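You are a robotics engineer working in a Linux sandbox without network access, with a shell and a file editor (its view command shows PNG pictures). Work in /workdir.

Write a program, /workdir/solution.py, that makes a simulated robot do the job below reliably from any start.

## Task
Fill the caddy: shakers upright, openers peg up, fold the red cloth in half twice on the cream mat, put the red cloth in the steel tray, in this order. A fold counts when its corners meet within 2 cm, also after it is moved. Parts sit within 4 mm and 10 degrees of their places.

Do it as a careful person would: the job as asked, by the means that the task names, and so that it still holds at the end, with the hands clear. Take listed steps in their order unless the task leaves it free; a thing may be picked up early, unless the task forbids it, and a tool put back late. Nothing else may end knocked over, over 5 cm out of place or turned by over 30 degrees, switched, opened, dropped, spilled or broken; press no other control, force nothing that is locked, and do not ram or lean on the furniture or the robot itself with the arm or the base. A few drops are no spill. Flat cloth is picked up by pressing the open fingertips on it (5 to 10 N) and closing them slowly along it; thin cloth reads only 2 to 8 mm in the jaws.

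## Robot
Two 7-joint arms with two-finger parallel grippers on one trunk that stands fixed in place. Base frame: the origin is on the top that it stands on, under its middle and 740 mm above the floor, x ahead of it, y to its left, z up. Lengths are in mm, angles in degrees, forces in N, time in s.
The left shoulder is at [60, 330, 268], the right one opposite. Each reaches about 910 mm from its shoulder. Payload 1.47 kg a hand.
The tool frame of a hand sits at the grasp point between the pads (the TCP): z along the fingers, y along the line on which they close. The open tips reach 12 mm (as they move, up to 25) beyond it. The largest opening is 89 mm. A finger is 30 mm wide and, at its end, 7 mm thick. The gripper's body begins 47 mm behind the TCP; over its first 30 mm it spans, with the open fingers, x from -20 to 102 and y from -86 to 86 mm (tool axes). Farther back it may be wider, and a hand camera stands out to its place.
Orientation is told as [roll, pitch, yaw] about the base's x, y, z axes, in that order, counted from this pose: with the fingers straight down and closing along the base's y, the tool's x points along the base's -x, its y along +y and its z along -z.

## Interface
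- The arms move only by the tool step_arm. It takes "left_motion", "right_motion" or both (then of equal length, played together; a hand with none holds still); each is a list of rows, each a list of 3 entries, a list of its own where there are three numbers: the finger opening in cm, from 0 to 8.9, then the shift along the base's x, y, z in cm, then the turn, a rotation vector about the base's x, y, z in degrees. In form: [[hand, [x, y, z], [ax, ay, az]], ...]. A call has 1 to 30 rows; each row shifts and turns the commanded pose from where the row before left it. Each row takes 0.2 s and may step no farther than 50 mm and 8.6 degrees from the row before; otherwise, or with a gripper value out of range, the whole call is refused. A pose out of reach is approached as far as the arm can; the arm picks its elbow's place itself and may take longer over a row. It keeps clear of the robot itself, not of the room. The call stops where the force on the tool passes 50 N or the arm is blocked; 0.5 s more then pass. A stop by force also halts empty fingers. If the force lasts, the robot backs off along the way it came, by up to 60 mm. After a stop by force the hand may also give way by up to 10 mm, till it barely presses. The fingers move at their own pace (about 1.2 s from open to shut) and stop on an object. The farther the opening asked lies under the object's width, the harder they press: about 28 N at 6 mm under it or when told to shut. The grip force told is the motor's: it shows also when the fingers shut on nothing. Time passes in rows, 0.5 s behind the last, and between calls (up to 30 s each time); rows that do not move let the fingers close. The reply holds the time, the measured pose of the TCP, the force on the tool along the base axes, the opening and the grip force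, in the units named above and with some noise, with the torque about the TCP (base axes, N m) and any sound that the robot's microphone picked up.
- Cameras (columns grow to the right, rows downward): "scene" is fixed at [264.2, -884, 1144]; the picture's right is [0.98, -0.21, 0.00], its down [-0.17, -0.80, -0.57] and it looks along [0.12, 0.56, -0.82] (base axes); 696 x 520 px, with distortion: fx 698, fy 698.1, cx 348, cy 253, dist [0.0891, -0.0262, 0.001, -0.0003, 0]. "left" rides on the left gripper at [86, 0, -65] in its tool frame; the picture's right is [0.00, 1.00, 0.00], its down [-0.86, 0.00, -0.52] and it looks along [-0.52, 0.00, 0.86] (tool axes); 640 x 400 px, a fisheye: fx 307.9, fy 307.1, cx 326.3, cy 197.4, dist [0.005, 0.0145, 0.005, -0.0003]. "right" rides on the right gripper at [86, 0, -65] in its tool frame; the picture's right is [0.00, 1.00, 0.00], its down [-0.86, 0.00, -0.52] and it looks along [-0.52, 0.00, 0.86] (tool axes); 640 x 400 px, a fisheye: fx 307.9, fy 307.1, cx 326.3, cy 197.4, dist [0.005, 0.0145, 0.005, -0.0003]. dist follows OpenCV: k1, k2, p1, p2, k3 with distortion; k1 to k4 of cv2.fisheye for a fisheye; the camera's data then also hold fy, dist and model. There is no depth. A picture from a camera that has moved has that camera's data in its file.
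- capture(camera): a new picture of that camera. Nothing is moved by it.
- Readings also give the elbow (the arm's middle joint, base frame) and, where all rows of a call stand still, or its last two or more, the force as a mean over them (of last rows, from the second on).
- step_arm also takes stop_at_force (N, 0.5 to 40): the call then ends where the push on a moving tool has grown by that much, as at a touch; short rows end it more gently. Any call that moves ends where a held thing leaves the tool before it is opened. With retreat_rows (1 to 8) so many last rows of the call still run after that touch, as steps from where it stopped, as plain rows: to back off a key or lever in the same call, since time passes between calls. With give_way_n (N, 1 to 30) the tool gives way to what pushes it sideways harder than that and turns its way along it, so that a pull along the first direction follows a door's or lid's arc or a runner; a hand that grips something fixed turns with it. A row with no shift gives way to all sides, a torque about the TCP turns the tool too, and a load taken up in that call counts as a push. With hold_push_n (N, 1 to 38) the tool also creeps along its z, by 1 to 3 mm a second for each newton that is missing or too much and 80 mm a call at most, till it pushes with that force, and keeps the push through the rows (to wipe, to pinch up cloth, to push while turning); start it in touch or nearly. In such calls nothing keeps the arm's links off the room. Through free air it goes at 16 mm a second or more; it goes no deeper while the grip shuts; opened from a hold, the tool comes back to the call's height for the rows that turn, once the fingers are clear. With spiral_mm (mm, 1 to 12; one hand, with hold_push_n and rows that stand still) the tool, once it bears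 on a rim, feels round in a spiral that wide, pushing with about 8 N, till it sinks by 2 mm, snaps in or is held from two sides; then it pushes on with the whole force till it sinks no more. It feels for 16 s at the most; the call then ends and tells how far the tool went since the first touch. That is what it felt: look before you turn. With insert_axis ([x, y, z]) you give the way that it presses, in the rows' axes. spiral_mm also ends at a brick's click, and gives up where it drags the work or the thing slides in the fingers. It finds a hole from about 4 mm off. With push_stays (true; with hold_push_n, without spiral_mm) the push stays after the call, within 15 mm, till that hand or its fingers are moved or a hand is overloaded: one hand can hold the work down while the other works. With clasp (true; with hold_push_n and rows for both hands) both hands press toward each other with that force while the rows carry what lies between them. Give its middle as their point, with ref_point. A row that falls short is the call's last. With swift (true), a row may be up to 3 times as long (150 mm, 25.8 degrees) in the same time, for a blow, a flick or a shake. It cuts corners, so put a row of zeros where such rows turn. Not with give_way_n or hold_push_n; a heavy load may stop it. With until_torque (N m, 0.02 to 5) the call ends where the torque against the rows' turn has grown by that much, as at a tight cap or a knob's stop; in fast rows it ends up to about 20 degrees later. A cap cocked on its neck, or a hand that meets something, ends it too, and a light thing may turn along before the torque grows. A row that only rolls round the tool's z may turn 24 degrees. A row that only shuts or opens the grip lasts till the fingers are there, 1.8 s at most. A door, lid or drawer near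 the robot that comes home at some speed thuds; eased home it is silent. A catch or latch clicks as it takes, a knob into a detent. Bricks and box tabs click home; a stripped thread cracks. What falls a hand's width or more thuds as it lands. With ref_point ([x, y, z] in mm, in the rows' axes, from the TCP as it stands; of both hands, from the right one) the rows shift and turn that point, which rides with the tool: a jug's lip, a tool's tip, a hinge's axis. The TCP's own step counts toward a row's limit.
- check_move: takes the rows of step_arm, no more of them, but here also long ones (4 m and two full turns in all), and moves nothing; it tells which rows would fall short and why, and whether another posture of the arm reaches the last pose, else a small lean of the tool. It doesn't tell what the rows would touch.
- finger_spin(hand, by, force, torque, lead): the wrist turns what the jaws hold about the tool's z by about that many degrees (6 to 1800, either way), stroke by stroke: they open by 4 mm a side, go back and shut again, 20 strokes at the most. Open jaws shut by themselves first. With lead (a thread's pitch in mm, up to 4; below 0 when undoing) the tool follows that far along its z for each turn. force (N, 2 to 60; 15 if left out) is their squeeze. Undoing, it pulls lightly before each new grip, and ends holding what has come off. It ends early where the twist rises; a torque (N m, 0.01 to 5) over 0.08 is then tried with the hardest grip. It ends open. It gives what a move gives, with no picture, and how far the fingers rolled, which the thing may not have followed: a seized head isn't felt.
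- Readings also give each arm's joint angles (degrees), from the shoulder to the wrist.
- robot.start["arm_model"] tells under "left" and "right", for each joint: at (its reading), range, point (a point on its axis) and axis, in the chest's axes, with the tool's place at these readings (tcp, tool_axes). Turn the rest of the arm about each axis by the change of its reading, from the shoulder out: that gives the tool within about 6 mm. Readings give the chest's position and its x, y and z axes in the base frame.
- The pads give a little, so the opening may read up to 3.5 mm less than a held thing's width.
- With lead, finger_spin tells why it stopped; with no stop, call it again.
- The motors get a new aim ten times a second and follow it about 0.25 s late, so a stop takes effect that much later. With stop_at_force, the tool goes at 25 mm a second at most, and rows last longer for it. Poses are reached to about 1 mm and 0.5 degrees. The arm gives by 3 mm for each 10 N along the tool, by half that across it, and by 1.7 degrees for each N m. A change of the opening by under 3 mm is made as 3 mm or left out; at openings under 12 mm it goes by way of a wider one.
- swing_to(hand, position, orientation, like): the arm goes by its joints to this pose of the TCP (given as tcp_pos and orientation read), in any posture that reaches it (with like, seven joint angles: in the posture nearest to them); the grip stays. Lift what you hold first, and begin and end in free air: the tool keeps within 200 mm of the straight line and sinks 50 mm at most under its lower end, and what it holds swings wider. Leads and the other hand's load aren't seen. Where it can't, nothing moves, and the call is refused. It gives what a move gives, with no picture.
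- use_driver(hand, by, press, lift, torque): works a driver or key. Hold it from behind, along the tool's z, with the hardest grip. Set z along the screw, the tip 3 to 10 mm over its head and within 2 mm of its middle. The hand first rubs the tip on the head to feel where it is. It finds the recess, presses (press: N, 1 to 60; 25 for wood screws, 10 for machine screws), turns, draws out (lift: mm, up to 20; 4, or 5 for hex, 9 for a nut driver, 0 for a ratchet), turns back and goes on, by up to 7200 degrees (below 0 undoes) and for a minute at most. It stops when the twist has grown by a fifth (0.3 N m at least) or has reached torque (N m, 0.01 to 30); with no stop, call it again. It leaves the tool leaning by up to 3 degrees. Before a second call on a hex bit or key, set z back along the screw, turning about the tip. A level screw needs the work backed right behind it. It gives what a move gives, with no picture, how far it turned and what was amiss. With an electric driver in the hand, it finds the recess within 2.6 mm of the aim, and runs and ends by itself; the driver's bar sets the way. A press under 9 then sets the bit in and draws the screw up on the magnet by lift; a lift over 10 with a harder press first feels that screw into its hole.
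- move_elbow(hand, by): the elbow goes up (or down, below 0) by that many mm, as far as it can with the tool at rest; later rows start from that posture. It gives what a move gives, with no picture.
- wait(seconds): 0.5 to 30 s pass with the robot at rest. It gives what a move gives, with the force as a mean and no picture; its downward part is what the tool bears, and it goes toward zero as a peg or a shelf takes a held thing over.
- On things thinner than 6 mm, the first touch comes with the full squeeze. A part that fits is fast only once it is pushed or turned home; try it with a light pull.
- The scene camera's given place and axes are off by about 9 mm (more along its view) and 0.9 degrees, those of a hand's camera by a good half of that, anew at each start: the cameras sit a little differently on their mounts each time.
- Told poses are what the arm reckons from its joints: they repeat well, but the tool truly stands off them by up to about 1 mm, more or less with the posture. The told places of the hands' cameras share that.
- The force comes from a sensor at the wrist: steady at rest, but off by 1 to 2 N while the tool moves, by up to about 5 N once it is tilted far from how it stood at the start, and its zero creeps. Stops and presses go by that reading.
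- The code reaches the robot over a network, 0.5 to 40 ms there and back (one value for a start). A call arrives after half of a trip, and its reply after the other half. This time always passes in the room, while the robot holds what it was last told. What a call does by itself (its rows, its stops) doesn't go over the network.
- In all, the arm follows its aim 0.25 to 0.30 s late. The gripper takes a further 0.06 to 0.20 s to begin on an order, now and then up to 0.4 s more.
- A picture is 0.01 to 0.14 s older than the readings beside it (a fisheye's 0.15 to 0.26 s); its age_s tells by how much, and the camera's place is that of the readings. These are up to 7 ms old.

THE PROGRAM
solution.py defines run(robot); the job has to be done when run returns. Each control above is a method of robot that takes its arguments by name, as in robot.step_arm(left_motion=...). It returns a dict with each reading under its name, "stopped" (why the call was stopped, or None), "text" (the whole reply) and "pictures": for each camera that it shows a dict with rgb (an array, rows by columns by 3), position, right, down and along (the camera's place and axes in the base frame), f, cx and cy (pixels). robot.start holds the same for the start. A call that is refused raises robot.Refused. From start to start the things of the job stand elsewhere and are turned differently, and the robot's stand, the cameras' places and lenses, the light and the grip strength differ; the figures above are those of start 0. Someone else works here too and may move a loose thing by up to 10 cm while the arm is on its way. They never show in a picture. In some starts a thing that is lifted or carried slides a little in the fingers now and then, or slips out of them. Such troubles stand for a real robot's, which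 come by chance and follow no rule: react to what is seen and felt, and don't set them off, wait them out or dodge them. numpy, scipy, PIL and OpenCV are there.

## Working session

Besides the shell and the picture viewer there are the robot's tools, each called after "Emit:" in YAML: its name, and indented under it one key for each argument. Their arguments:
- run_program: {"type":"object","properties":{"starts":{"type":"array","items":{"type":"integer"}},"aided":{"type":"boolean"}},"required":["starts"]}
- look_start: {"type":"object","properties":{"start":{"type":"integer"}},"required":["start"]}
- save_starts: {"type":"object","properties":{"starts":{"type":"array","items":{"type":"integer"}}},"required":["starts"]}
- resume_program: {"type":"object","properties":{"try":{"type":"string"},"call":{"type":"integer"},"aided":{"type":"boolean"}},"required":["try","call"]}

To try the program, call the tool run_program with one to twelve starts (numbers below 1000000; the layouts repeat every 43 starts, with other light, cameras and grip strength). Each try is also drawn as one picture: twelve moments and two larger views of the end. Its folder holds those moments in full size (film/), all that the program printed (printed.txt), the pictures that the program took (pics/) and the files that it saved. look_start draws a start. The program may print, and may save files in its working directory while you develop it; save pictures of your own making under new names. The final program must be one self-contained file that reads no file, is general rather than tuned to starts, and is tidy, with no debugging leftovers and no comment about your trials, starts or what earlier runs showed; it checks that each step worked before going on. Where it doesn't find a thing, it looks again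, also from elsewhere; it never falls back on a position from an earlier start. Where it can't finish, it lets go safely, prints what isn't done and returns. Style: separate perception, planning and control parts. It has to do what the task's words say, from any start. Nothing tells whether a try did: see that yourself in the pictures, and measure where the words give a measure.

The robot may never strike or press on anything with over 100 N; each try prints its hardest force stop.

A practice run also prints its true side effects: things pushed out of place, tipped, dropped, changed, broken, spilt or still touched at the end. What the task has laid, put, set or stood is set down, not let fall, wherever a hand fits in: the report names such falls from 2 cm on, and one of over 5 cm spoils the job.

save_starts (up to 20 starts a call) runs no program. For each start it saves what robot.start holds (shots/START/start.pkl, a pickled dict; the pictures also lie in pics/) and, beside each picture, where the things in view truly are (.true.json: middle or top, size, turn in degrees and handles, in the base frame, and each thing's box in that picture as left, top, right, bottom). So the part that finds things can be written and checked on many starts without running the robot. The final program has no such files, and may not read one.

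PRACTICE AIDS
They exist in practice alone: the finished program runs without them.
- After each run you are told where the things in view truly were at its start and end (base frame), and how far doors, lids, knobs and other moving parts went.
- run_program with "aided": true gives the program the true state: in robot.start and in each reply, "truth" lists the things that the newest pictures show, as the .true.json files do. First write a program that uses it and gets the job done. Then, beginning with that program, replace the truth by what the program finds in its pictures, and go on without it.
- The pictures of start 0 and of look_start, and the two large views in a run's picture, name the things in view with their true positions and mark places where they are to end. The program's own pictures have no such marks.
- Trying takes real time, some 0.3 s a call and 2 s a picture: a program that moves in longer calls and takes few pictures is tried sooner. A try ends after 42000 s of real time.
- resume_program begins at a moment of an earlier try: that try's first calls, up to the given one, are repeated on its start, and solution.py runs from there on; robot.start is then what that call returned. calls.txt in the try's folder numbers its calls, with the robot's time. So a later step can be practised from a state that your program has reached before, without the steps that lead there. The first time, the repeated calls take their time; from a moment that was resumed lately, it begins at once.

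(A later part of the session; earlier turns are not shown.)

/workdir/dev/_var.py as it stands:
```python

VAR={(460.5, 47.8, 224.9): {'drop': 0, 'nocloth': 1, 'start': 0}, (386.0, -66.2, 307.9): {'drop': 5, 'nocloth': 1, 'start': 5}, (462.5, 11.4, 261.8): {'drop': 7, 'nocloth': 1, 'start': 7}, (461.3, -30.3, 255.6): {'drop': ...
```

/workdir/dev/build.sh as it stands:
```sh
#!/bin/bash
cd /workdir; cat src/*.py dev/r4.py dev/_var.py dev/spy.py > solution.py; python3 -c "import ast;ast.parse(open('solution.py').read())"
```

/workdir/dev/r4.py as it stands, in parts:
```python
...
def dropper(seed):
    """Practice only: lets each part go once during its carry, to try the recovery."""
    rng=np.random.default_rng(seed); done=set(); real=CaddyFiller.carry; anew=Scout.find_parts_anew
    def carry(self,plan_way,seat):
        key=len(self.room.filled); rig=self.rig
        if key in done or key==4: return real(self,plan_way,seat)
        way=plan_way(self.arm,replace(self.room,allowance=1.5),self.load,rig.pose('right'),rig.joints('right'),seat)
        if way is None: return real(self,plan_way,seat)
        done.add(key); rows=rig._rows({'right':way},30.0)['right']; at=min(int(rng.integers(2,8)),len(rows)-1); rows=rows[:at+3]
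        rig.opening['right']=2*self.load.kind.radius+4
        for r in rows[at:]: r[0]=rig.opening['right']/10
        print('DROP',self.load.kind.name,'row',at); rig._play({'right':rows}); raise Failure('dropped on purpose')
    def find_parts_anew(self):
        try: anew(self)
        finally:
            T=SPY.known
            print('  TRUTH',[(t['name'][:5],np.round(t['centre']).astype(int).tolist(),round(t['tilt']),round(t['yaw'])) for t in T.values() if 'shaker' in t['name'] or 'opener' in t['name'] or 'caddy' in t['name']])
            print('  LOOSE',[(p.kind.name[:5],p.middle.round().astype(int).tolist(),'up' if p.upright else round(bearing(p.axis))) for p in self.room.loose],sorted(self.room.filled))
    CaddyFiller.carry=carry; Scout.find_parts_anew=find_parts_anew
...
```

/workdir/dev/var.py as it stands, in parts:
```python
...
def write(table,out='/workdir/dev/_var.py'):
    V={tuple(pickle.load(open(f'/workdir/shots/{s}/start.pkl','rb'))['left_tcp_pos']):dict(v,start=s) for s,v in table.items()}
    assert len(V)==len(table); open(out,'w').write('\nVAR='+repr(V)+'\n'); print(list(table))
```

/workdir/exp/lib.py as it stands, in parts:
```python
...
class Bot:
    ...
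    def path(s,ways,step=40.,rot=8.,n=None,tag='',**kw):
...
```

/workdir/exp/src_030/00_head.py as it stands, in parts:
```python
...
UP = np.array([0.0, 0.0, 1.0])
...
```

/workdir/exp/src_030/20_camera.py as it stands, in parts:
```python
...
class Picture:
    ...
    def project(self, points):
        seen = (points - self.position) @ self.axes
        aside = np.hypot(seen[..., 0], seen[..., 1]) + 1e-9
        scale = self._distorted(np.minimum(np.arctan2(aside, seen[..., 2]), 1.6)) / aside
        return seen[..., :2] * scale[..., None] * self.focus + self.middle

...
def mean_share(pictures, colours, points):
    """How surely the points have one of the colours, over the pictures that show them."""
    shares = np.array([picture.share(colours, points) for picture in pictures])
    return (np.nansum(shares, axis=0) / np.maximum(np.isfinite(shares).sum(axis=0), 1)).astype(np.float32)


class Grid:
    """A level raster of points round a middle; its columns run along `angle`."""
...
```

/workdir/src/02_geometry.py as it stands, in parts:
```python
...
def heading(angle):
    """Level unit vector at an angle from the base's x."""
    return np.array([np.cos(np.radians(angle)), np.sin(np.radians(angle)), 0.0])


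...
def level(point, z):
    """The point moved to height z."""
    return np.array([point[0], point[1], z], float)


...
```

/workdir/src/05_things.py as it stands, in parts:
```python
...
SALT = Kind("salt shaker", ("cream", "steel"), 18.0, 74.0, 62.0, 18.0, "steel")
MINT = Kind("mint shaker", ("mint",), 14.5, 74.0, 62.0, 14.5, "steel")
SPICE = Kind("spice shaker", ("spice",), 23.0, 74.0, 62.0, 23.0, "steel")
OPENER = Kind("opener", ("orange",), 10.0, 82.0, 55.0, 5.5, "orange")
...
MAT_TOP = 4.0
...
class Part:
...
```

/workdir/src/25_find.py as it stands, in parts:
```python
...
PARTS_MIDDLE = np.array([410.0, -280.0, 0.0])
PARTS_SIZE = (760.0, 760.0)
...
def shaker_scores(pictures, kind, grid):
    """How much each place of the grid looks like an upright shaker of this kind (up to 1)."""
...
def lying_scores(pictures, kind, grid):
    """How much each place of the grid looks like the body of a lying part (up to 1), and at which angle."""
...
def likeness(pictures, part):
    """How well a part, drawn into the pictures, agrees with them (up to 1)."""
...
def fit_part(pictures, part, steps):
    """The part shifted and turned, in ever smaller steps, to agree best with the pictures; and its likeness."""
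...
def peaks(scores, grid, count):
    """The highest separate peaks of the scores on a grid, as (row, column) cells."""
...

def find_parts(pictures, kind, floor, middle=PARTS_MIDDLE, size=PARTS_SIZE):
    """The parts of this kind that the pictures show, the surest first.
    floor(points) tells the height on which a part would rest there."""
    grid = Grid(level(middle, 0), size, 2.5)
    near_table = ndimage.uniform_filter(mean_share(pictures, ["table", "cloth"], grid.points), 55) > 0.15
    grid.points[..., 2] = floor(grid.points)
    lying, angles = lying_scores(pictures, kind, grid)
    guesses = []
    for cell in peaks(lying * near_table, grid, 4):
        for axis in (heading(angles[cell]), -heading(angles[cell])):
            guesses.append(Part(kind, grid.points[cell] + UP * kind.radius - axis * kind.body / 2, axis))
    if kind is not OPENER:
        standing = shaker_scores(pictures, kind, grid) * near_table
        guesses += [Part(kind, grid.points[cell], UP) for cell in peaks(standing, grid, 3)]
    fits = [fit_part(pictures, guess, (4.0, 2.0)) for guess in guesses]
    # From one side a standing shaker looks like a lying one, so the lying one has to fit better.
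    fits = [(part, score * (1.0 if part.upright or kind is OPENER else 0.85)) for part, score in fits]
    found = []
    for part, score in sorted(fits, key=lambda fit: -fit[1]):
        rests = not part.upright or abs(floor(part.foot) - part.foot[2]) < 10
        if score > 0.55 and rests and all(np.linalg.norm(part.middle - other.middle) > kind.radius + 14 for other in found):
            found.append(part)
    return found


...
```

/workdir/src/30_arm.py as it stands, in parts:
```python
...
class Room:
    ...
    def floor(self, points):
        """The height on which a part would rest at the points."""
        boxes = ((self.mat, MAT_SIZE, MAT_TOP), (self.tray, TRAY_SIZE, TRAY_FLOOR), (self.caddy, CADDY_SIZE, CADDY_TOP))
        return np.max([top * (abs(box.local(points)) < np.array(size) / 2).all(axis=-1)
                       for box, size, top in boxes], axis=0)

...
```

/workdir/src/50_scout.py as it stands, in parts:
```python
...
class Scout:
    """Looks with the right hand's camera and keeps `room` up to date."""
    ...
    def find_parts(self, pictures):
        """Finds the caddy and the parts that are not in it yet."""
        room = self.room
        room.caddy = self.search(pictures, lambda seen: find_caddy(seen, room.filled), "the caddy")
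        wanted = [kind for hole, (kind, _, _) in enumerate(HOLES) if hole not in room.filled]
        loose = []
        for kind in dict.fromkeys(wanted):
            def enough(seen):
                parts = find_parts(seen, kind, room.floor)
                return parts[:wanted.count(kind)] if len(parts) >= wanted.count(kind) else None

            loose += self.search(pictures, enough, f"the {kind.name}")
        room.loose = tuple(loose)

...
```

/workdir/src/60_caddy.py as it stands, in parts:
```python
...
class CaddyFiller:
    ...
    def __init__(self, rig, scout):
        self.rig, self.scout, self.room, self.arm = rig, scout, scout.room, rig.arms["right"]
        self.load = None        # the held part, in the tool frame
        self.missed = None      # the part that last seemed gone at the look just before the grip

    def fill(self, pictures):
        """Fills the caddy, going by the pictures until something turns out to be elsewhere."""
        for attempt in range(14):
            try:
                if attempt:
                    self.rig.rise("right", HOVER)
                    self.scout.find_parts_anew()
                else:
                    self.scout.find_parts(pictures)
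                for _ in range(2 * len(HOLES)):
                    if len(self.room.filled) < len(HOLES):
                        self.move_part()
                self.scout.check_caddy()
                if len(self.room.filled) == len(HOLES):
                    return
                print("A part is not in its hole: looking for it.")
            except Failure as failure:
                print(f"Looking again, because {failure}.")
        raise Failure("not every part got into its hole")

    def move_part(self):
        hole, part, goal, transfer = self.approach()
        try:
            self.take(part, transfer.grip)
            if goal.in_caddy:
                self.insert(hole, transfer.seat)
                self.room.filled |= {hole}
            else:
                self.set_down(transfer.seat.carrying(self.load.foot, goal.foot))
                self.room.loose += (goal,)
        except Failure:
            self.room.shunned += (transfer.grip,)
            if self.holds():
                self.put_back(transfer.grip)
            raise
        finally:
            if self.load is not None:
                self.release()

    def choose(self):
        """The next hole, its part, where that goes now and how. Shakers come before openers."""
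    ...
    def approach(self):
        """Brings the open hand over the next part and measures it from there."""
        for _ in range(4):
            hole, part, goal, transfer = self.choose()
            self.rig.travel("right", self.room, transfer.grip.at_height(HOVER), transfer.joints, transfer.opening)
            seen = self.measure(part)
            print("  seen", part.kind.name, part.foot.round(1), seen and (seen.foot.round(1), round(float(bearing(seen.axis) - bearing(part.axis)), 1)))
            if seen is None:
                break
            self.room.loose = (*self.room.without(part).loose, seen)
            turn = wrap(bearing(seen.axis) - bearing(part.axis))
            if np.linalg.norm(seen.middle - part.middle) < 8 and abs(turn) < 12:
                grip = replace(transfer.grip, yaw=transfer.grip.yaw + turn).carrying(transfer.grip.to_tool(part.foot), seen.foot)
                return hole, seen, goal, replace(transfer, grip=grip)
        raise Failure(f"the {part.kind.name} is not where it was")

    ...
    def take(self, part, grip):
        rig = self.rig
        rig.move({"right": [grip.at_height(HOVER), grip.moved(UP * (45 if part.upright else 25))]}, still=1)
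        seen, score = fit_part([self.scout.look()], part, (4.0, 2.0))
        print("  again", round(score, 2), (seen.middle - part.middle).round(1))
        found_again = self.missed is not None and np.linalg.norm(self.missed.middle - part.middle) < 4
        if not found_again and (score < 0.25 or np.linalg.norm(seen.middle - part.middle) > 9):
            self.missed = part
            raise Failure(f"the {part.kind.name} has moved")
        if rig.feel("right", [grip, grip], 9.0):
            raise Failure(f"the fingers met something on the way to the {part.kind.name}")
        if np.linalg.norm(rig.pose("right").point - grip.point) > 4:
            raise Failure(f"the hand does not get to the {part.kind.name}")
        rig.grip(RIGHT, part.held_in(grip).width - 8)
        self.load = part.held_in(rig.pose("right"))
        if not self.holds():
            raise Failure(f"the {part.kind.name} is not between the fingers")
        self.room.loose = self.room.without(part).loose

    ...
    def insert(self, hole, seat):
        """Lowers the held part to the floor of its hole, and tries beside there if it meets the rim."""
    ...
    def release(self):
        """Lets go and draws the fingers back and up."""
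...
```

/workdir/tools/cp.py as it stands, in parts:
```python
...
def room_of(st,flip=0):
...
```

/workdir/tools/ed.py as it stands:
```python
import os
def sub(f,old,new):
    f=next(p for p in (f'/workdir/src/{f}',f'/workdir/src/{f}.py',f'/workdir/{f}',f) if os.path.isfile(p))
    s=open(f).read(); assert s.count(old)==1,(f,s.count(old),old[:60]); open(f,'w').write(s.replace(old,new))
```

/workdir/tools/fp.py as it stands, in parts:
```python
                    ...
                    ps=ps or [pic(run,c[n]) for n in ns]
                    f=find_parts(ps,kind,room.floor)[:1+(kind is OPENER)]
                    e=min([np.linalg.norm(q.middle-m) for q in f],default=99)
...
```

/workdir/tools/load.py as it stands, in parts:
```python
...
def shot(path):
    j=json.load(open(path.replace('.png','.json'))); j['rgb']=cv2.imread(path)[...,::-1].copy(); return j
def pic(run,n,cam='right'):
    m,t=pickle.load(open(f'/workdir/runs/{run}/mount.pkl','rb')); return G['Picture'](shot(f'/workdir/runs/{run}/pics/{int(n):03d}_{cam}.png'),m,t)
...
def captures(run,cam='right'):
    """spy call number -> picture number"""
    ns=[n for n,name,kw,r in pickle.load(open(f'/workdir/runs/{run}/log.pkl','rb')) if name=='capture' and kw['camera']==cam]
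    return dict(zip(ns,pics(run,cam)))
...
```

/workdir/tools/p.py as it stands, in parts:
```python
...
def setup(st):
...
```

```bash
cd /workdir; cat > /tmp/a.py <<'E'
import sys; sys.path.insert(0,'/workdir/tools')
from load import *
import p as P
ims=[]
for run,n,m,yaw in (('035_start0',48,(237,-249,18),-176),('035_start0',91,(180,-228,18),-25),('035_start22',106,(323,-307,37),None),('034_start21',177,(180,-218,18),None)):
    c=captures(run); ns=sorted(k for k in c if k<=n)[-4:]; ps=[pic(run,c[k]) for k in ns]; _,room,_,_=P.setup(int(run.split('start')[1]))
    m=np.array(m,float); grid=Grid(level(PARTS_MIDDLE,0),PARTS_SIZE,2.5)
    near=ndimage.uniform_filter(mean_share(ps,["table","cloth"],grid.points),55)>0.15
    grid.points[...,2]=room.floor(grid.points); ly,ang=lying_scores(ps,SALT,grid); stn=shaker_scores(ps,SALT,grid)
    print(run,n,'lying',[(grid.points[k][:2].round().tolist(),round(float(ly[k]),2)) for k in peaks(ly*near,grid,7)])
    print('   standing',[(grid.points[k][:2].round().tolist(),round(float(stn[k]),2)) for k in peaks(stn*near,grid,5)])
    cands=[Part(SALT,level(m,0),UP)] if m[2]>30 else [Part(SALT,m-heading(a)*37,heading(a)) for a in range(0,360,10)]
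    b=max(cands,key=lambda q:likeness(ps,q)); print('   true',round(likeness(ps,b),2),[round(likeness([p],b),2) for p in ps], 'fit',round(fit_part(ps,b,(4.,2.))[1],2))
    row=[]
    for p in ps:
        u,v=p.project(m).astype(int); im=cv2.copyMakeBorder(p.shot['rgb'][...,::-1],200,200,200,200,0); u=np.clip(u,-100,740); v=np.clip(v,-100,500); row.append(cv2.resize(im[v+140:v+260,u+120:u+280],None,fx=2,fy=2))
    ims.append(np.hstack(row))
cv2.imwrite('/workdir/view/m.png',np.vstack(ims))
E
python3 /tmp/a.py
```

```text
035_start0 48 lying [([620.0, 70.0], 0.65), ([228.0, 70.0], 0.58), ([615.0, -112.0], 0.56), ([620.0, -20.0], 0.53), ([618.0, -50.0], 0.52), ([43.0, -12.0], 0.52), ([233.0, -240.0], 0.5)]
   standing [([295.0, -250.0], 0.41), ([163.0, -158.0], 0.4), ([250.0, -275.0], 0.38), ([43.0, -302.0], 0.28), ([778.0, 85.0], 0.28)]
   true 0.78 [0.88, 0.71, 0.73, 0.75] fit 0.81
035_start0 91 lying [([620.0, 70.0], 0.66), ([228.0, 70.0], 0.58), ([615.0, -110.0], 0.56), ([50.0, -25.0], 0.54), ([618.0, -38.0], 0.53), ([620.0, -8.0], 0.51), ([615.0, -68.0], 0.5)]
   standing [([190.0, -248.0], 0.4), ([203.0, -218.0], 0.39), ([352.0, -325.0], 0.39), ([270.0, -292.0], 0.36), ([778.0, 82.0], 0.28)]
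   true 0.87 [0.91, 0.82, 0.81, 0.9] fit 0.89
035_start22 106 lying [([620.0, 50.0], 0.64), ([45.0, -12.0], 0.61), ([608.0, -215.0], 0.58), ([622.0, 8.0], 0.54), ([622.0, -125.0], 0.53), ([622.0, -160.0], 0.53), ([625.0, -95.0], 0.51)]
   standing [([68.0, -558.0], 0.42), ([148.0, -558.0], 0.37), ([118.0, -558.0], 0.36), ([38.0, 72.0], 0.35), ([328.0, -308.0], 0.33)]
   true 0.63 [0.75, 0.76, 0.76, 0.34] fit 0.7
034_start21 177 lying [([760.0, 82.0], 0.66), ([293.0, -172.0], 0.52), ([190.0, -55.0], 0.51), ([262.0, -172.0], 0.51), ([345.0, -175.0], 0.5), ([188.0, 72.0], 0.5), ([378.0, -178.0], 0.47)]
   standing [([205.0, -215.0], 0.4), ([45.0, -450.0], 0.36), ([183.0, -235.0], 0.35), ([342.0, -405.0], 0.28), ([778.0, 85.0], 0.26)]
   true 0.78 [0.72, 0.8, 0.73, 0.84] fit 0.79
```

View /workdir/view/m.png

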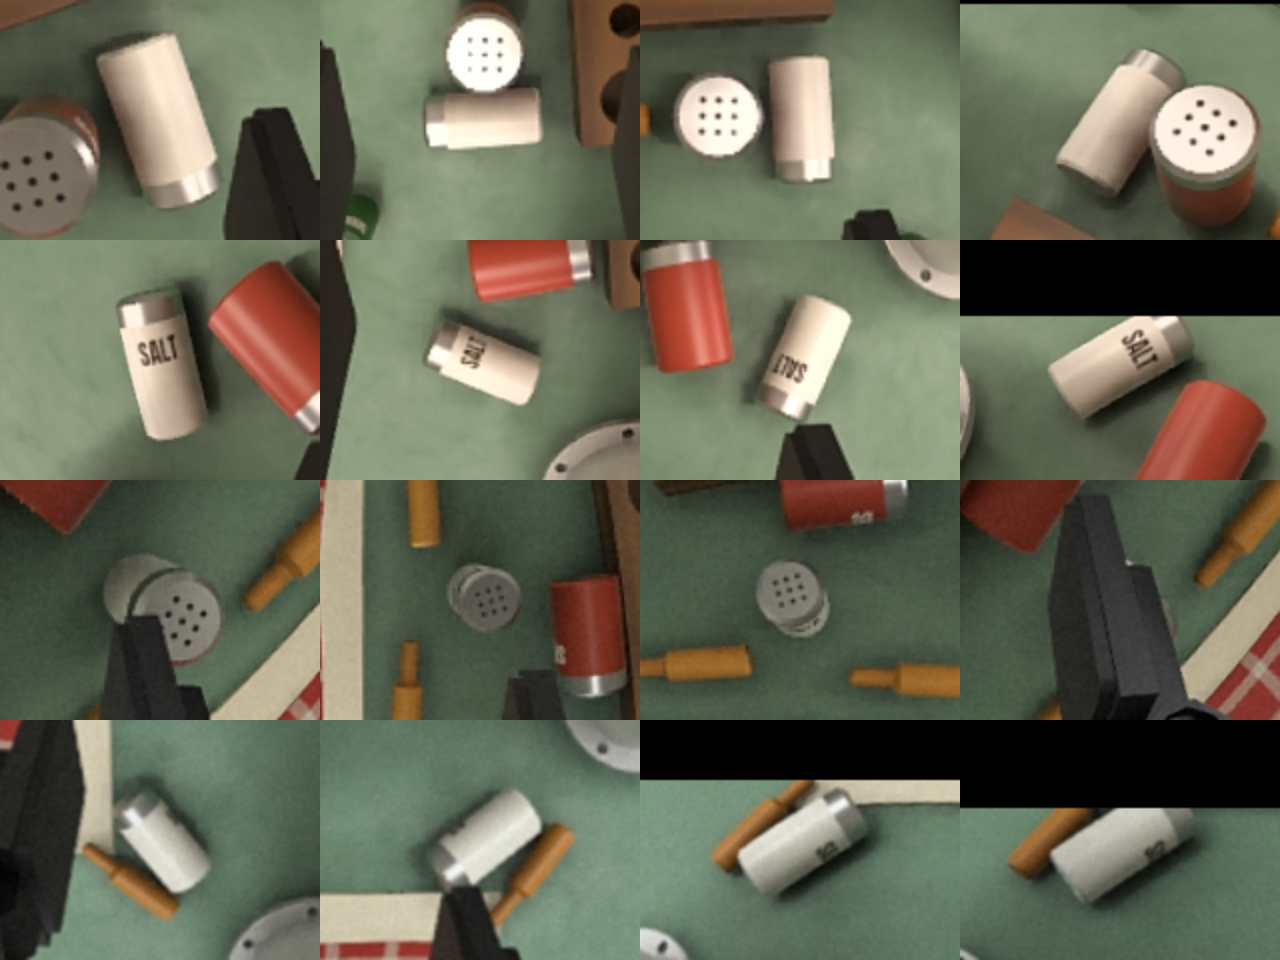

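```bash
cd /workdir; python3 - <<'E'
import sys; sys.path.insert(0,'tools')
from ed import sub
sub('src/25_find.py','''    guesses = []
    for cell in peaks(lying * near_table, grid, 4):''','''    on_mat = grid.points[..., 2] == MAT_TOP                      # whose border looks like a lying salt shaker
    guesses = []
    for cell in peaks(lying * near_table * ~on_mat, grid, 5) + peaks(lying * near_table * on_mat, grid, 2):''')
sub('src/25_find.py','''peaks(standing, grid, 3)]''','''peaks(standing, grid, 6)]''')
sub('src/25_find.py','''def find_parts(pictures, kind, floor, middle=PARTS_MIDDLE, size=PARTS_SIZE):
    """The parts of this kind that the pictures show, the surest first.
    floor(points) tells the height on which a part would rest there."""
    grid = Grid(level(middle, 0), size, 2.5)''','''def find_parts(pictures, kind, floor, others=()):
    """The parts of this kind that the pictures show apart from the others, the surest first.
    floor(points) tells the height on which a part would rest there."""
    grid = Grid(PARTS_MIDDLE, PARTS_SIZE, 2.5)''')
sub('src/25_find.py','''        if score > 0.55 and rests and all(np.linalg.norm(part.middle - other.middle) > kind.radius + 14 for other in found):''',
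'''        apart = all(np.linalg.norm(part.middle - other.middle) > kind.radius + other.kind.radius - 3 for other in (*others, *found))
        if score > 0.55 and rests and apart:''')
sub('src/50_scout.py','''        for kind in dict.fromkeys(wanted):
            def enough(seen):
                parts = find_parts(seen, kind, room.floor)''','''        for kind in (kind for kind in (SPICE, MINT, OPENER, SALT) if kind in wanted):
            def enough(seen):
                parts = find_parts(seen, kind, room.floor, (*loose, *room.seated))''')
sub('tools/fp.py','''f=find_parts(ps,kind,room.floor)[:1+(kind is OPENER)]''','''f=find_parts(ps,kind,room.floor,[q for k in (SPICE,MINT) for q in find_parts(ps,k,room.floor)[:1]] if kind is SALT else ())[:1+(kind is OPENER)]''')
E
grep -n "find_parts(" src/*.py dev/r4.py | grep -v def
export OMP_NUM_THREADS=1 OPENBLAS_NUM_THREADS=1; (timeout 560 python3 tools/fp.py 035_start0 035_start1 035_start2 034_start21 > /tmp/c1 & timeout 560 python3 tools/fp.py 035_start3 035_start4 035_start5 035_start7 034_start37 > /tmp/c2; wait); cat /tmp/c1 /tmp/c2 | grep -c ok; cat /tmp/c1 /tmp/c2 | grep "ERR\| 69\.\]"; ls tools
```

```text
src/50_scout.py:104:                parts = find_parts(seen, kind, room.floor, (*loose, *room.seated))
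src/50_scout.py:140:        self.find_parts(pictures + self.check_caddy())
src/60_caddy.py:27:                    self.scout.find_parts(pictures)
dev/r4.py:61:                room=self.room; room.caddy=find_caddy(pictures); room.loose=tuple(p for kind in (SALT,MINT,SPICE) for p in find_parts(pictures,kind,room.floor)[:1])
52
start21 177 salt  [ 180. -218.   18.] 90 ERR 99 []
start31 130 mint  [ 286. -309.   69.] 0 ok 1.8 
start37 87 spice [ 348. -318.   69.] 0 ok 0.7 
start37 139 spice [ 396. -347.   52.] 54 ERR 7.0 [([402.0, -347.0, 55.0], np.False_)]
start39 259 peg o [ 346. -349.   48.] 9 ERR 10.8 [([303.0, -220.0, 10.0], np.False_), ([351.0, -341.0, 42.0], np.False_)]
start5 91 mint  [ 247. -374.   69.] 0 ok 3.4 
cam.py
clog.py
cm.py
cp.py
diag.py
dr.py
ed.py
f1.py
f2.py
f3.py
f4.py
f5.py
f6.py
f7.py
f8.py
fall.py
fin.py
folds.py
fp.py
gr.py
h2.py
hem.py
load.py
ly.py
m.py
m1.py
mc.py
mk.py
mkvar.py
mont.py
moved.py
p.py
pk.py
q.py
rob.py
st.py
summ.py
t8.py
tow.py
towfit.py
towfit2.py
tr.py
tw.py
v.sh
why2.py
why3.py
why4.py
why5.py
why6.py
```

```bash
cd /workdir; python3 - <<'E'
import sys; sys.path.insert(0,'tools'); sys.path.insert(0,'dev')
from ed import sub
sub('src/60_caddy.py','''        self.missed = None ''','''        self.grip = None        # that is being tried
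        self.missed = None ''')
sub('src/60_caddy.py','''        for attempt in range(14):''','''        for attempt in range(16):''')
sub('src/60_caddy.py','''                print(f"Looking again, because {failure}.")
''','''                print(f"Looking again, because {failure}.")
                if self.grip is not None:
                    self.room.shunned, self.grip = (*self.room.shunned, self.grip), None
''')
sub('src/60_caddy.py','''            self.room.shunned += (transfer.grip,)
''','')
sub('src/60_caddy.py','''            if self.load is not None:
                self.release()
''','''            if self.load is not None:
                self.release()
        self.grip = None
''')
sub('src/60_caddy.py','''            hole, part, goal, transfer = self.choose()
''','''            hole, part, goal, transfer = self.choose()
            self.grip = transfer.grip
''')
sub('src/60_caddy.py','''        if not found_again and (score < 0.25 or np.linalg.norm(seen.middle - part.middle) > 9):''',
'''        least, reach = (0.25, 9) if part.upright or part.kind is OPENER else (0.12, 14)      # a lying shaker shows little
        if not found_again and (score < least or np.linalg.norm(seen.middle - part.middle) > reach):''')
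sub('dev/r4.py','''        if key in done or key==4: return''','''        if key in done or key not in chosen: return''')
sub('dev/r4.py','''done=set(); real=''','''done=set(); chosen=[*rng.permutation(3)[:2],3+rng.integers(2)]; real=''')
sub('dev/r4.py','''int(rng.integers(2,8))''','''int(rng.integers(2,7))''')
import var; var.write({s:dict(drop=s+100,nocloth=1) for s in (0,5,7,12,14,22,31,37,39,42,21,16)})
E
cat > /tmp/a.py <<'E'
import sys; sys.path.insert(0,'/workdir/tools')
from cp import *
for d in sorted(glob.glob('/workdir/runs/034_start*'))+sorted(glob.glob('/workdir/runs/033_start*')):
    run=os.path.basename(d); st=int(run.split('start')[1]); c=captures(run); ps=[pic(run,c[k]) for k in sorted(c)[:5]]
    start,room=room_of(st); s=Scout.__new__(Scout); s.room=replace(room,loose=()); s.search=lambda p,f,w:f(p) or []
    t=time.time(); s.find_parts(ps)
    print(run[4:],len(s.room.loose),[round(min(np.linalg.norm(q.middle-r.middle) for r in s.room.loose if r.kind is q.kind)) for q in room.loose],round(time.time()-t),end=' | ')
E
OMP_NUM_THREADS=1 python3 /tmp/a.py; dev/build.sh
```

```text
[0, 5, 7, 12, 14, 22, 31, 37, 39, 42, 21, 16]
start19 5 [2, 3, 3, 3, 2] 9 | start21 5 [1, 1, 1, 0, 1] 10 | start23 5 [2, 2, 1, 1, 1] 9 | start26 5 [3, 2, 2, 2, 1] 9 | start29 5 [5, 4, 2, 1, 1] 9 | start30 5 [2, 2, 3, 2, 2] 8 | start32 5 [3, 2, 2, 2, 2] 7 | start33 5 [3, 3, 3, 3, 5] 7 | start34 5 [2, 3, 2, 2, 2] 8 | start35 5 [3, 3, 1, 1, 1] 8 | start36 5 [1, 1, 1, 0, 1] 8 | start37 5 [2, 2, 1, 1, 2] 8 | start11 5 [1, 1, 1, 0, 1] 7 | start14 5 [2, 1, 3, 2, 3] 8 | start15 5 [1, 1, 1, 1, 3] 8 | start16 5 [1, 2, 1, 1, 1] 8 | start17 5 [1, 1, 1, 1, 1] 9 | start18 5 [2, 1, 2, 2, 2] 9 | start22 5 [3, 4, 4, 2, 3] 8 | start24 5 [2, 2, 1, 2, 2] 8 | start25 5 [2, 1, 1, 2, 1] 8 | start27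 5 [5, 6, 5, 5, 6] 8 | start28 5 [2, 1, 2, 1, 2] 7 | start9 5 [2, 1, 2, 2, 1] 8 | 
```

```bash
cd /workdir && wc -l solution.py && tail -5 dev/_var.py
```

```text
2324 solution.py

VAR={(460.5, 47.8, 224.9): {'drop': 100, 'nocloth': 1, 'start': 0}, (386.0, -66.2, 307.9): {'drop': 105, 'nocloth': 1, 'start': 5}, (462.5, 11.4, 261.8): {'drop': 107, 'nocloth': 1, 'start': 7}, (461.3, -30.3, 255.6): {'drop': 112, 'nocloth': 1, 'start': 12}, (462.0, 33.0, 257.7): {'drop': 114, 'nocloth': 1, 'start': 14}, (388.9, -43.7, 323.0): {'drop': 122, 'nocloth': 1, 'start': 22}, (462.9, -5.7, 304.6): {'drop': 131, 'nocloth': 1, 'start': 31}, (388.9, 46.7, 286.2): {'drop': 137, 'nocloth': 1, 'start': 37}, (388.4, -50.8, 325.3): {'drop': 139, 'nocloth': 1, 'start': 39}, (521.5, 25.5, 329.9): {'drop': 142, 'nocloth': 1, 'start': 42}, (460.9, -41.1, 252.0): {'drop': 121, 'nocloth': 1, 'start': 21}, (462.8, -16.0, 348.7): {'drop': 116, 'nocloth': 1, 'start': 16}}
```

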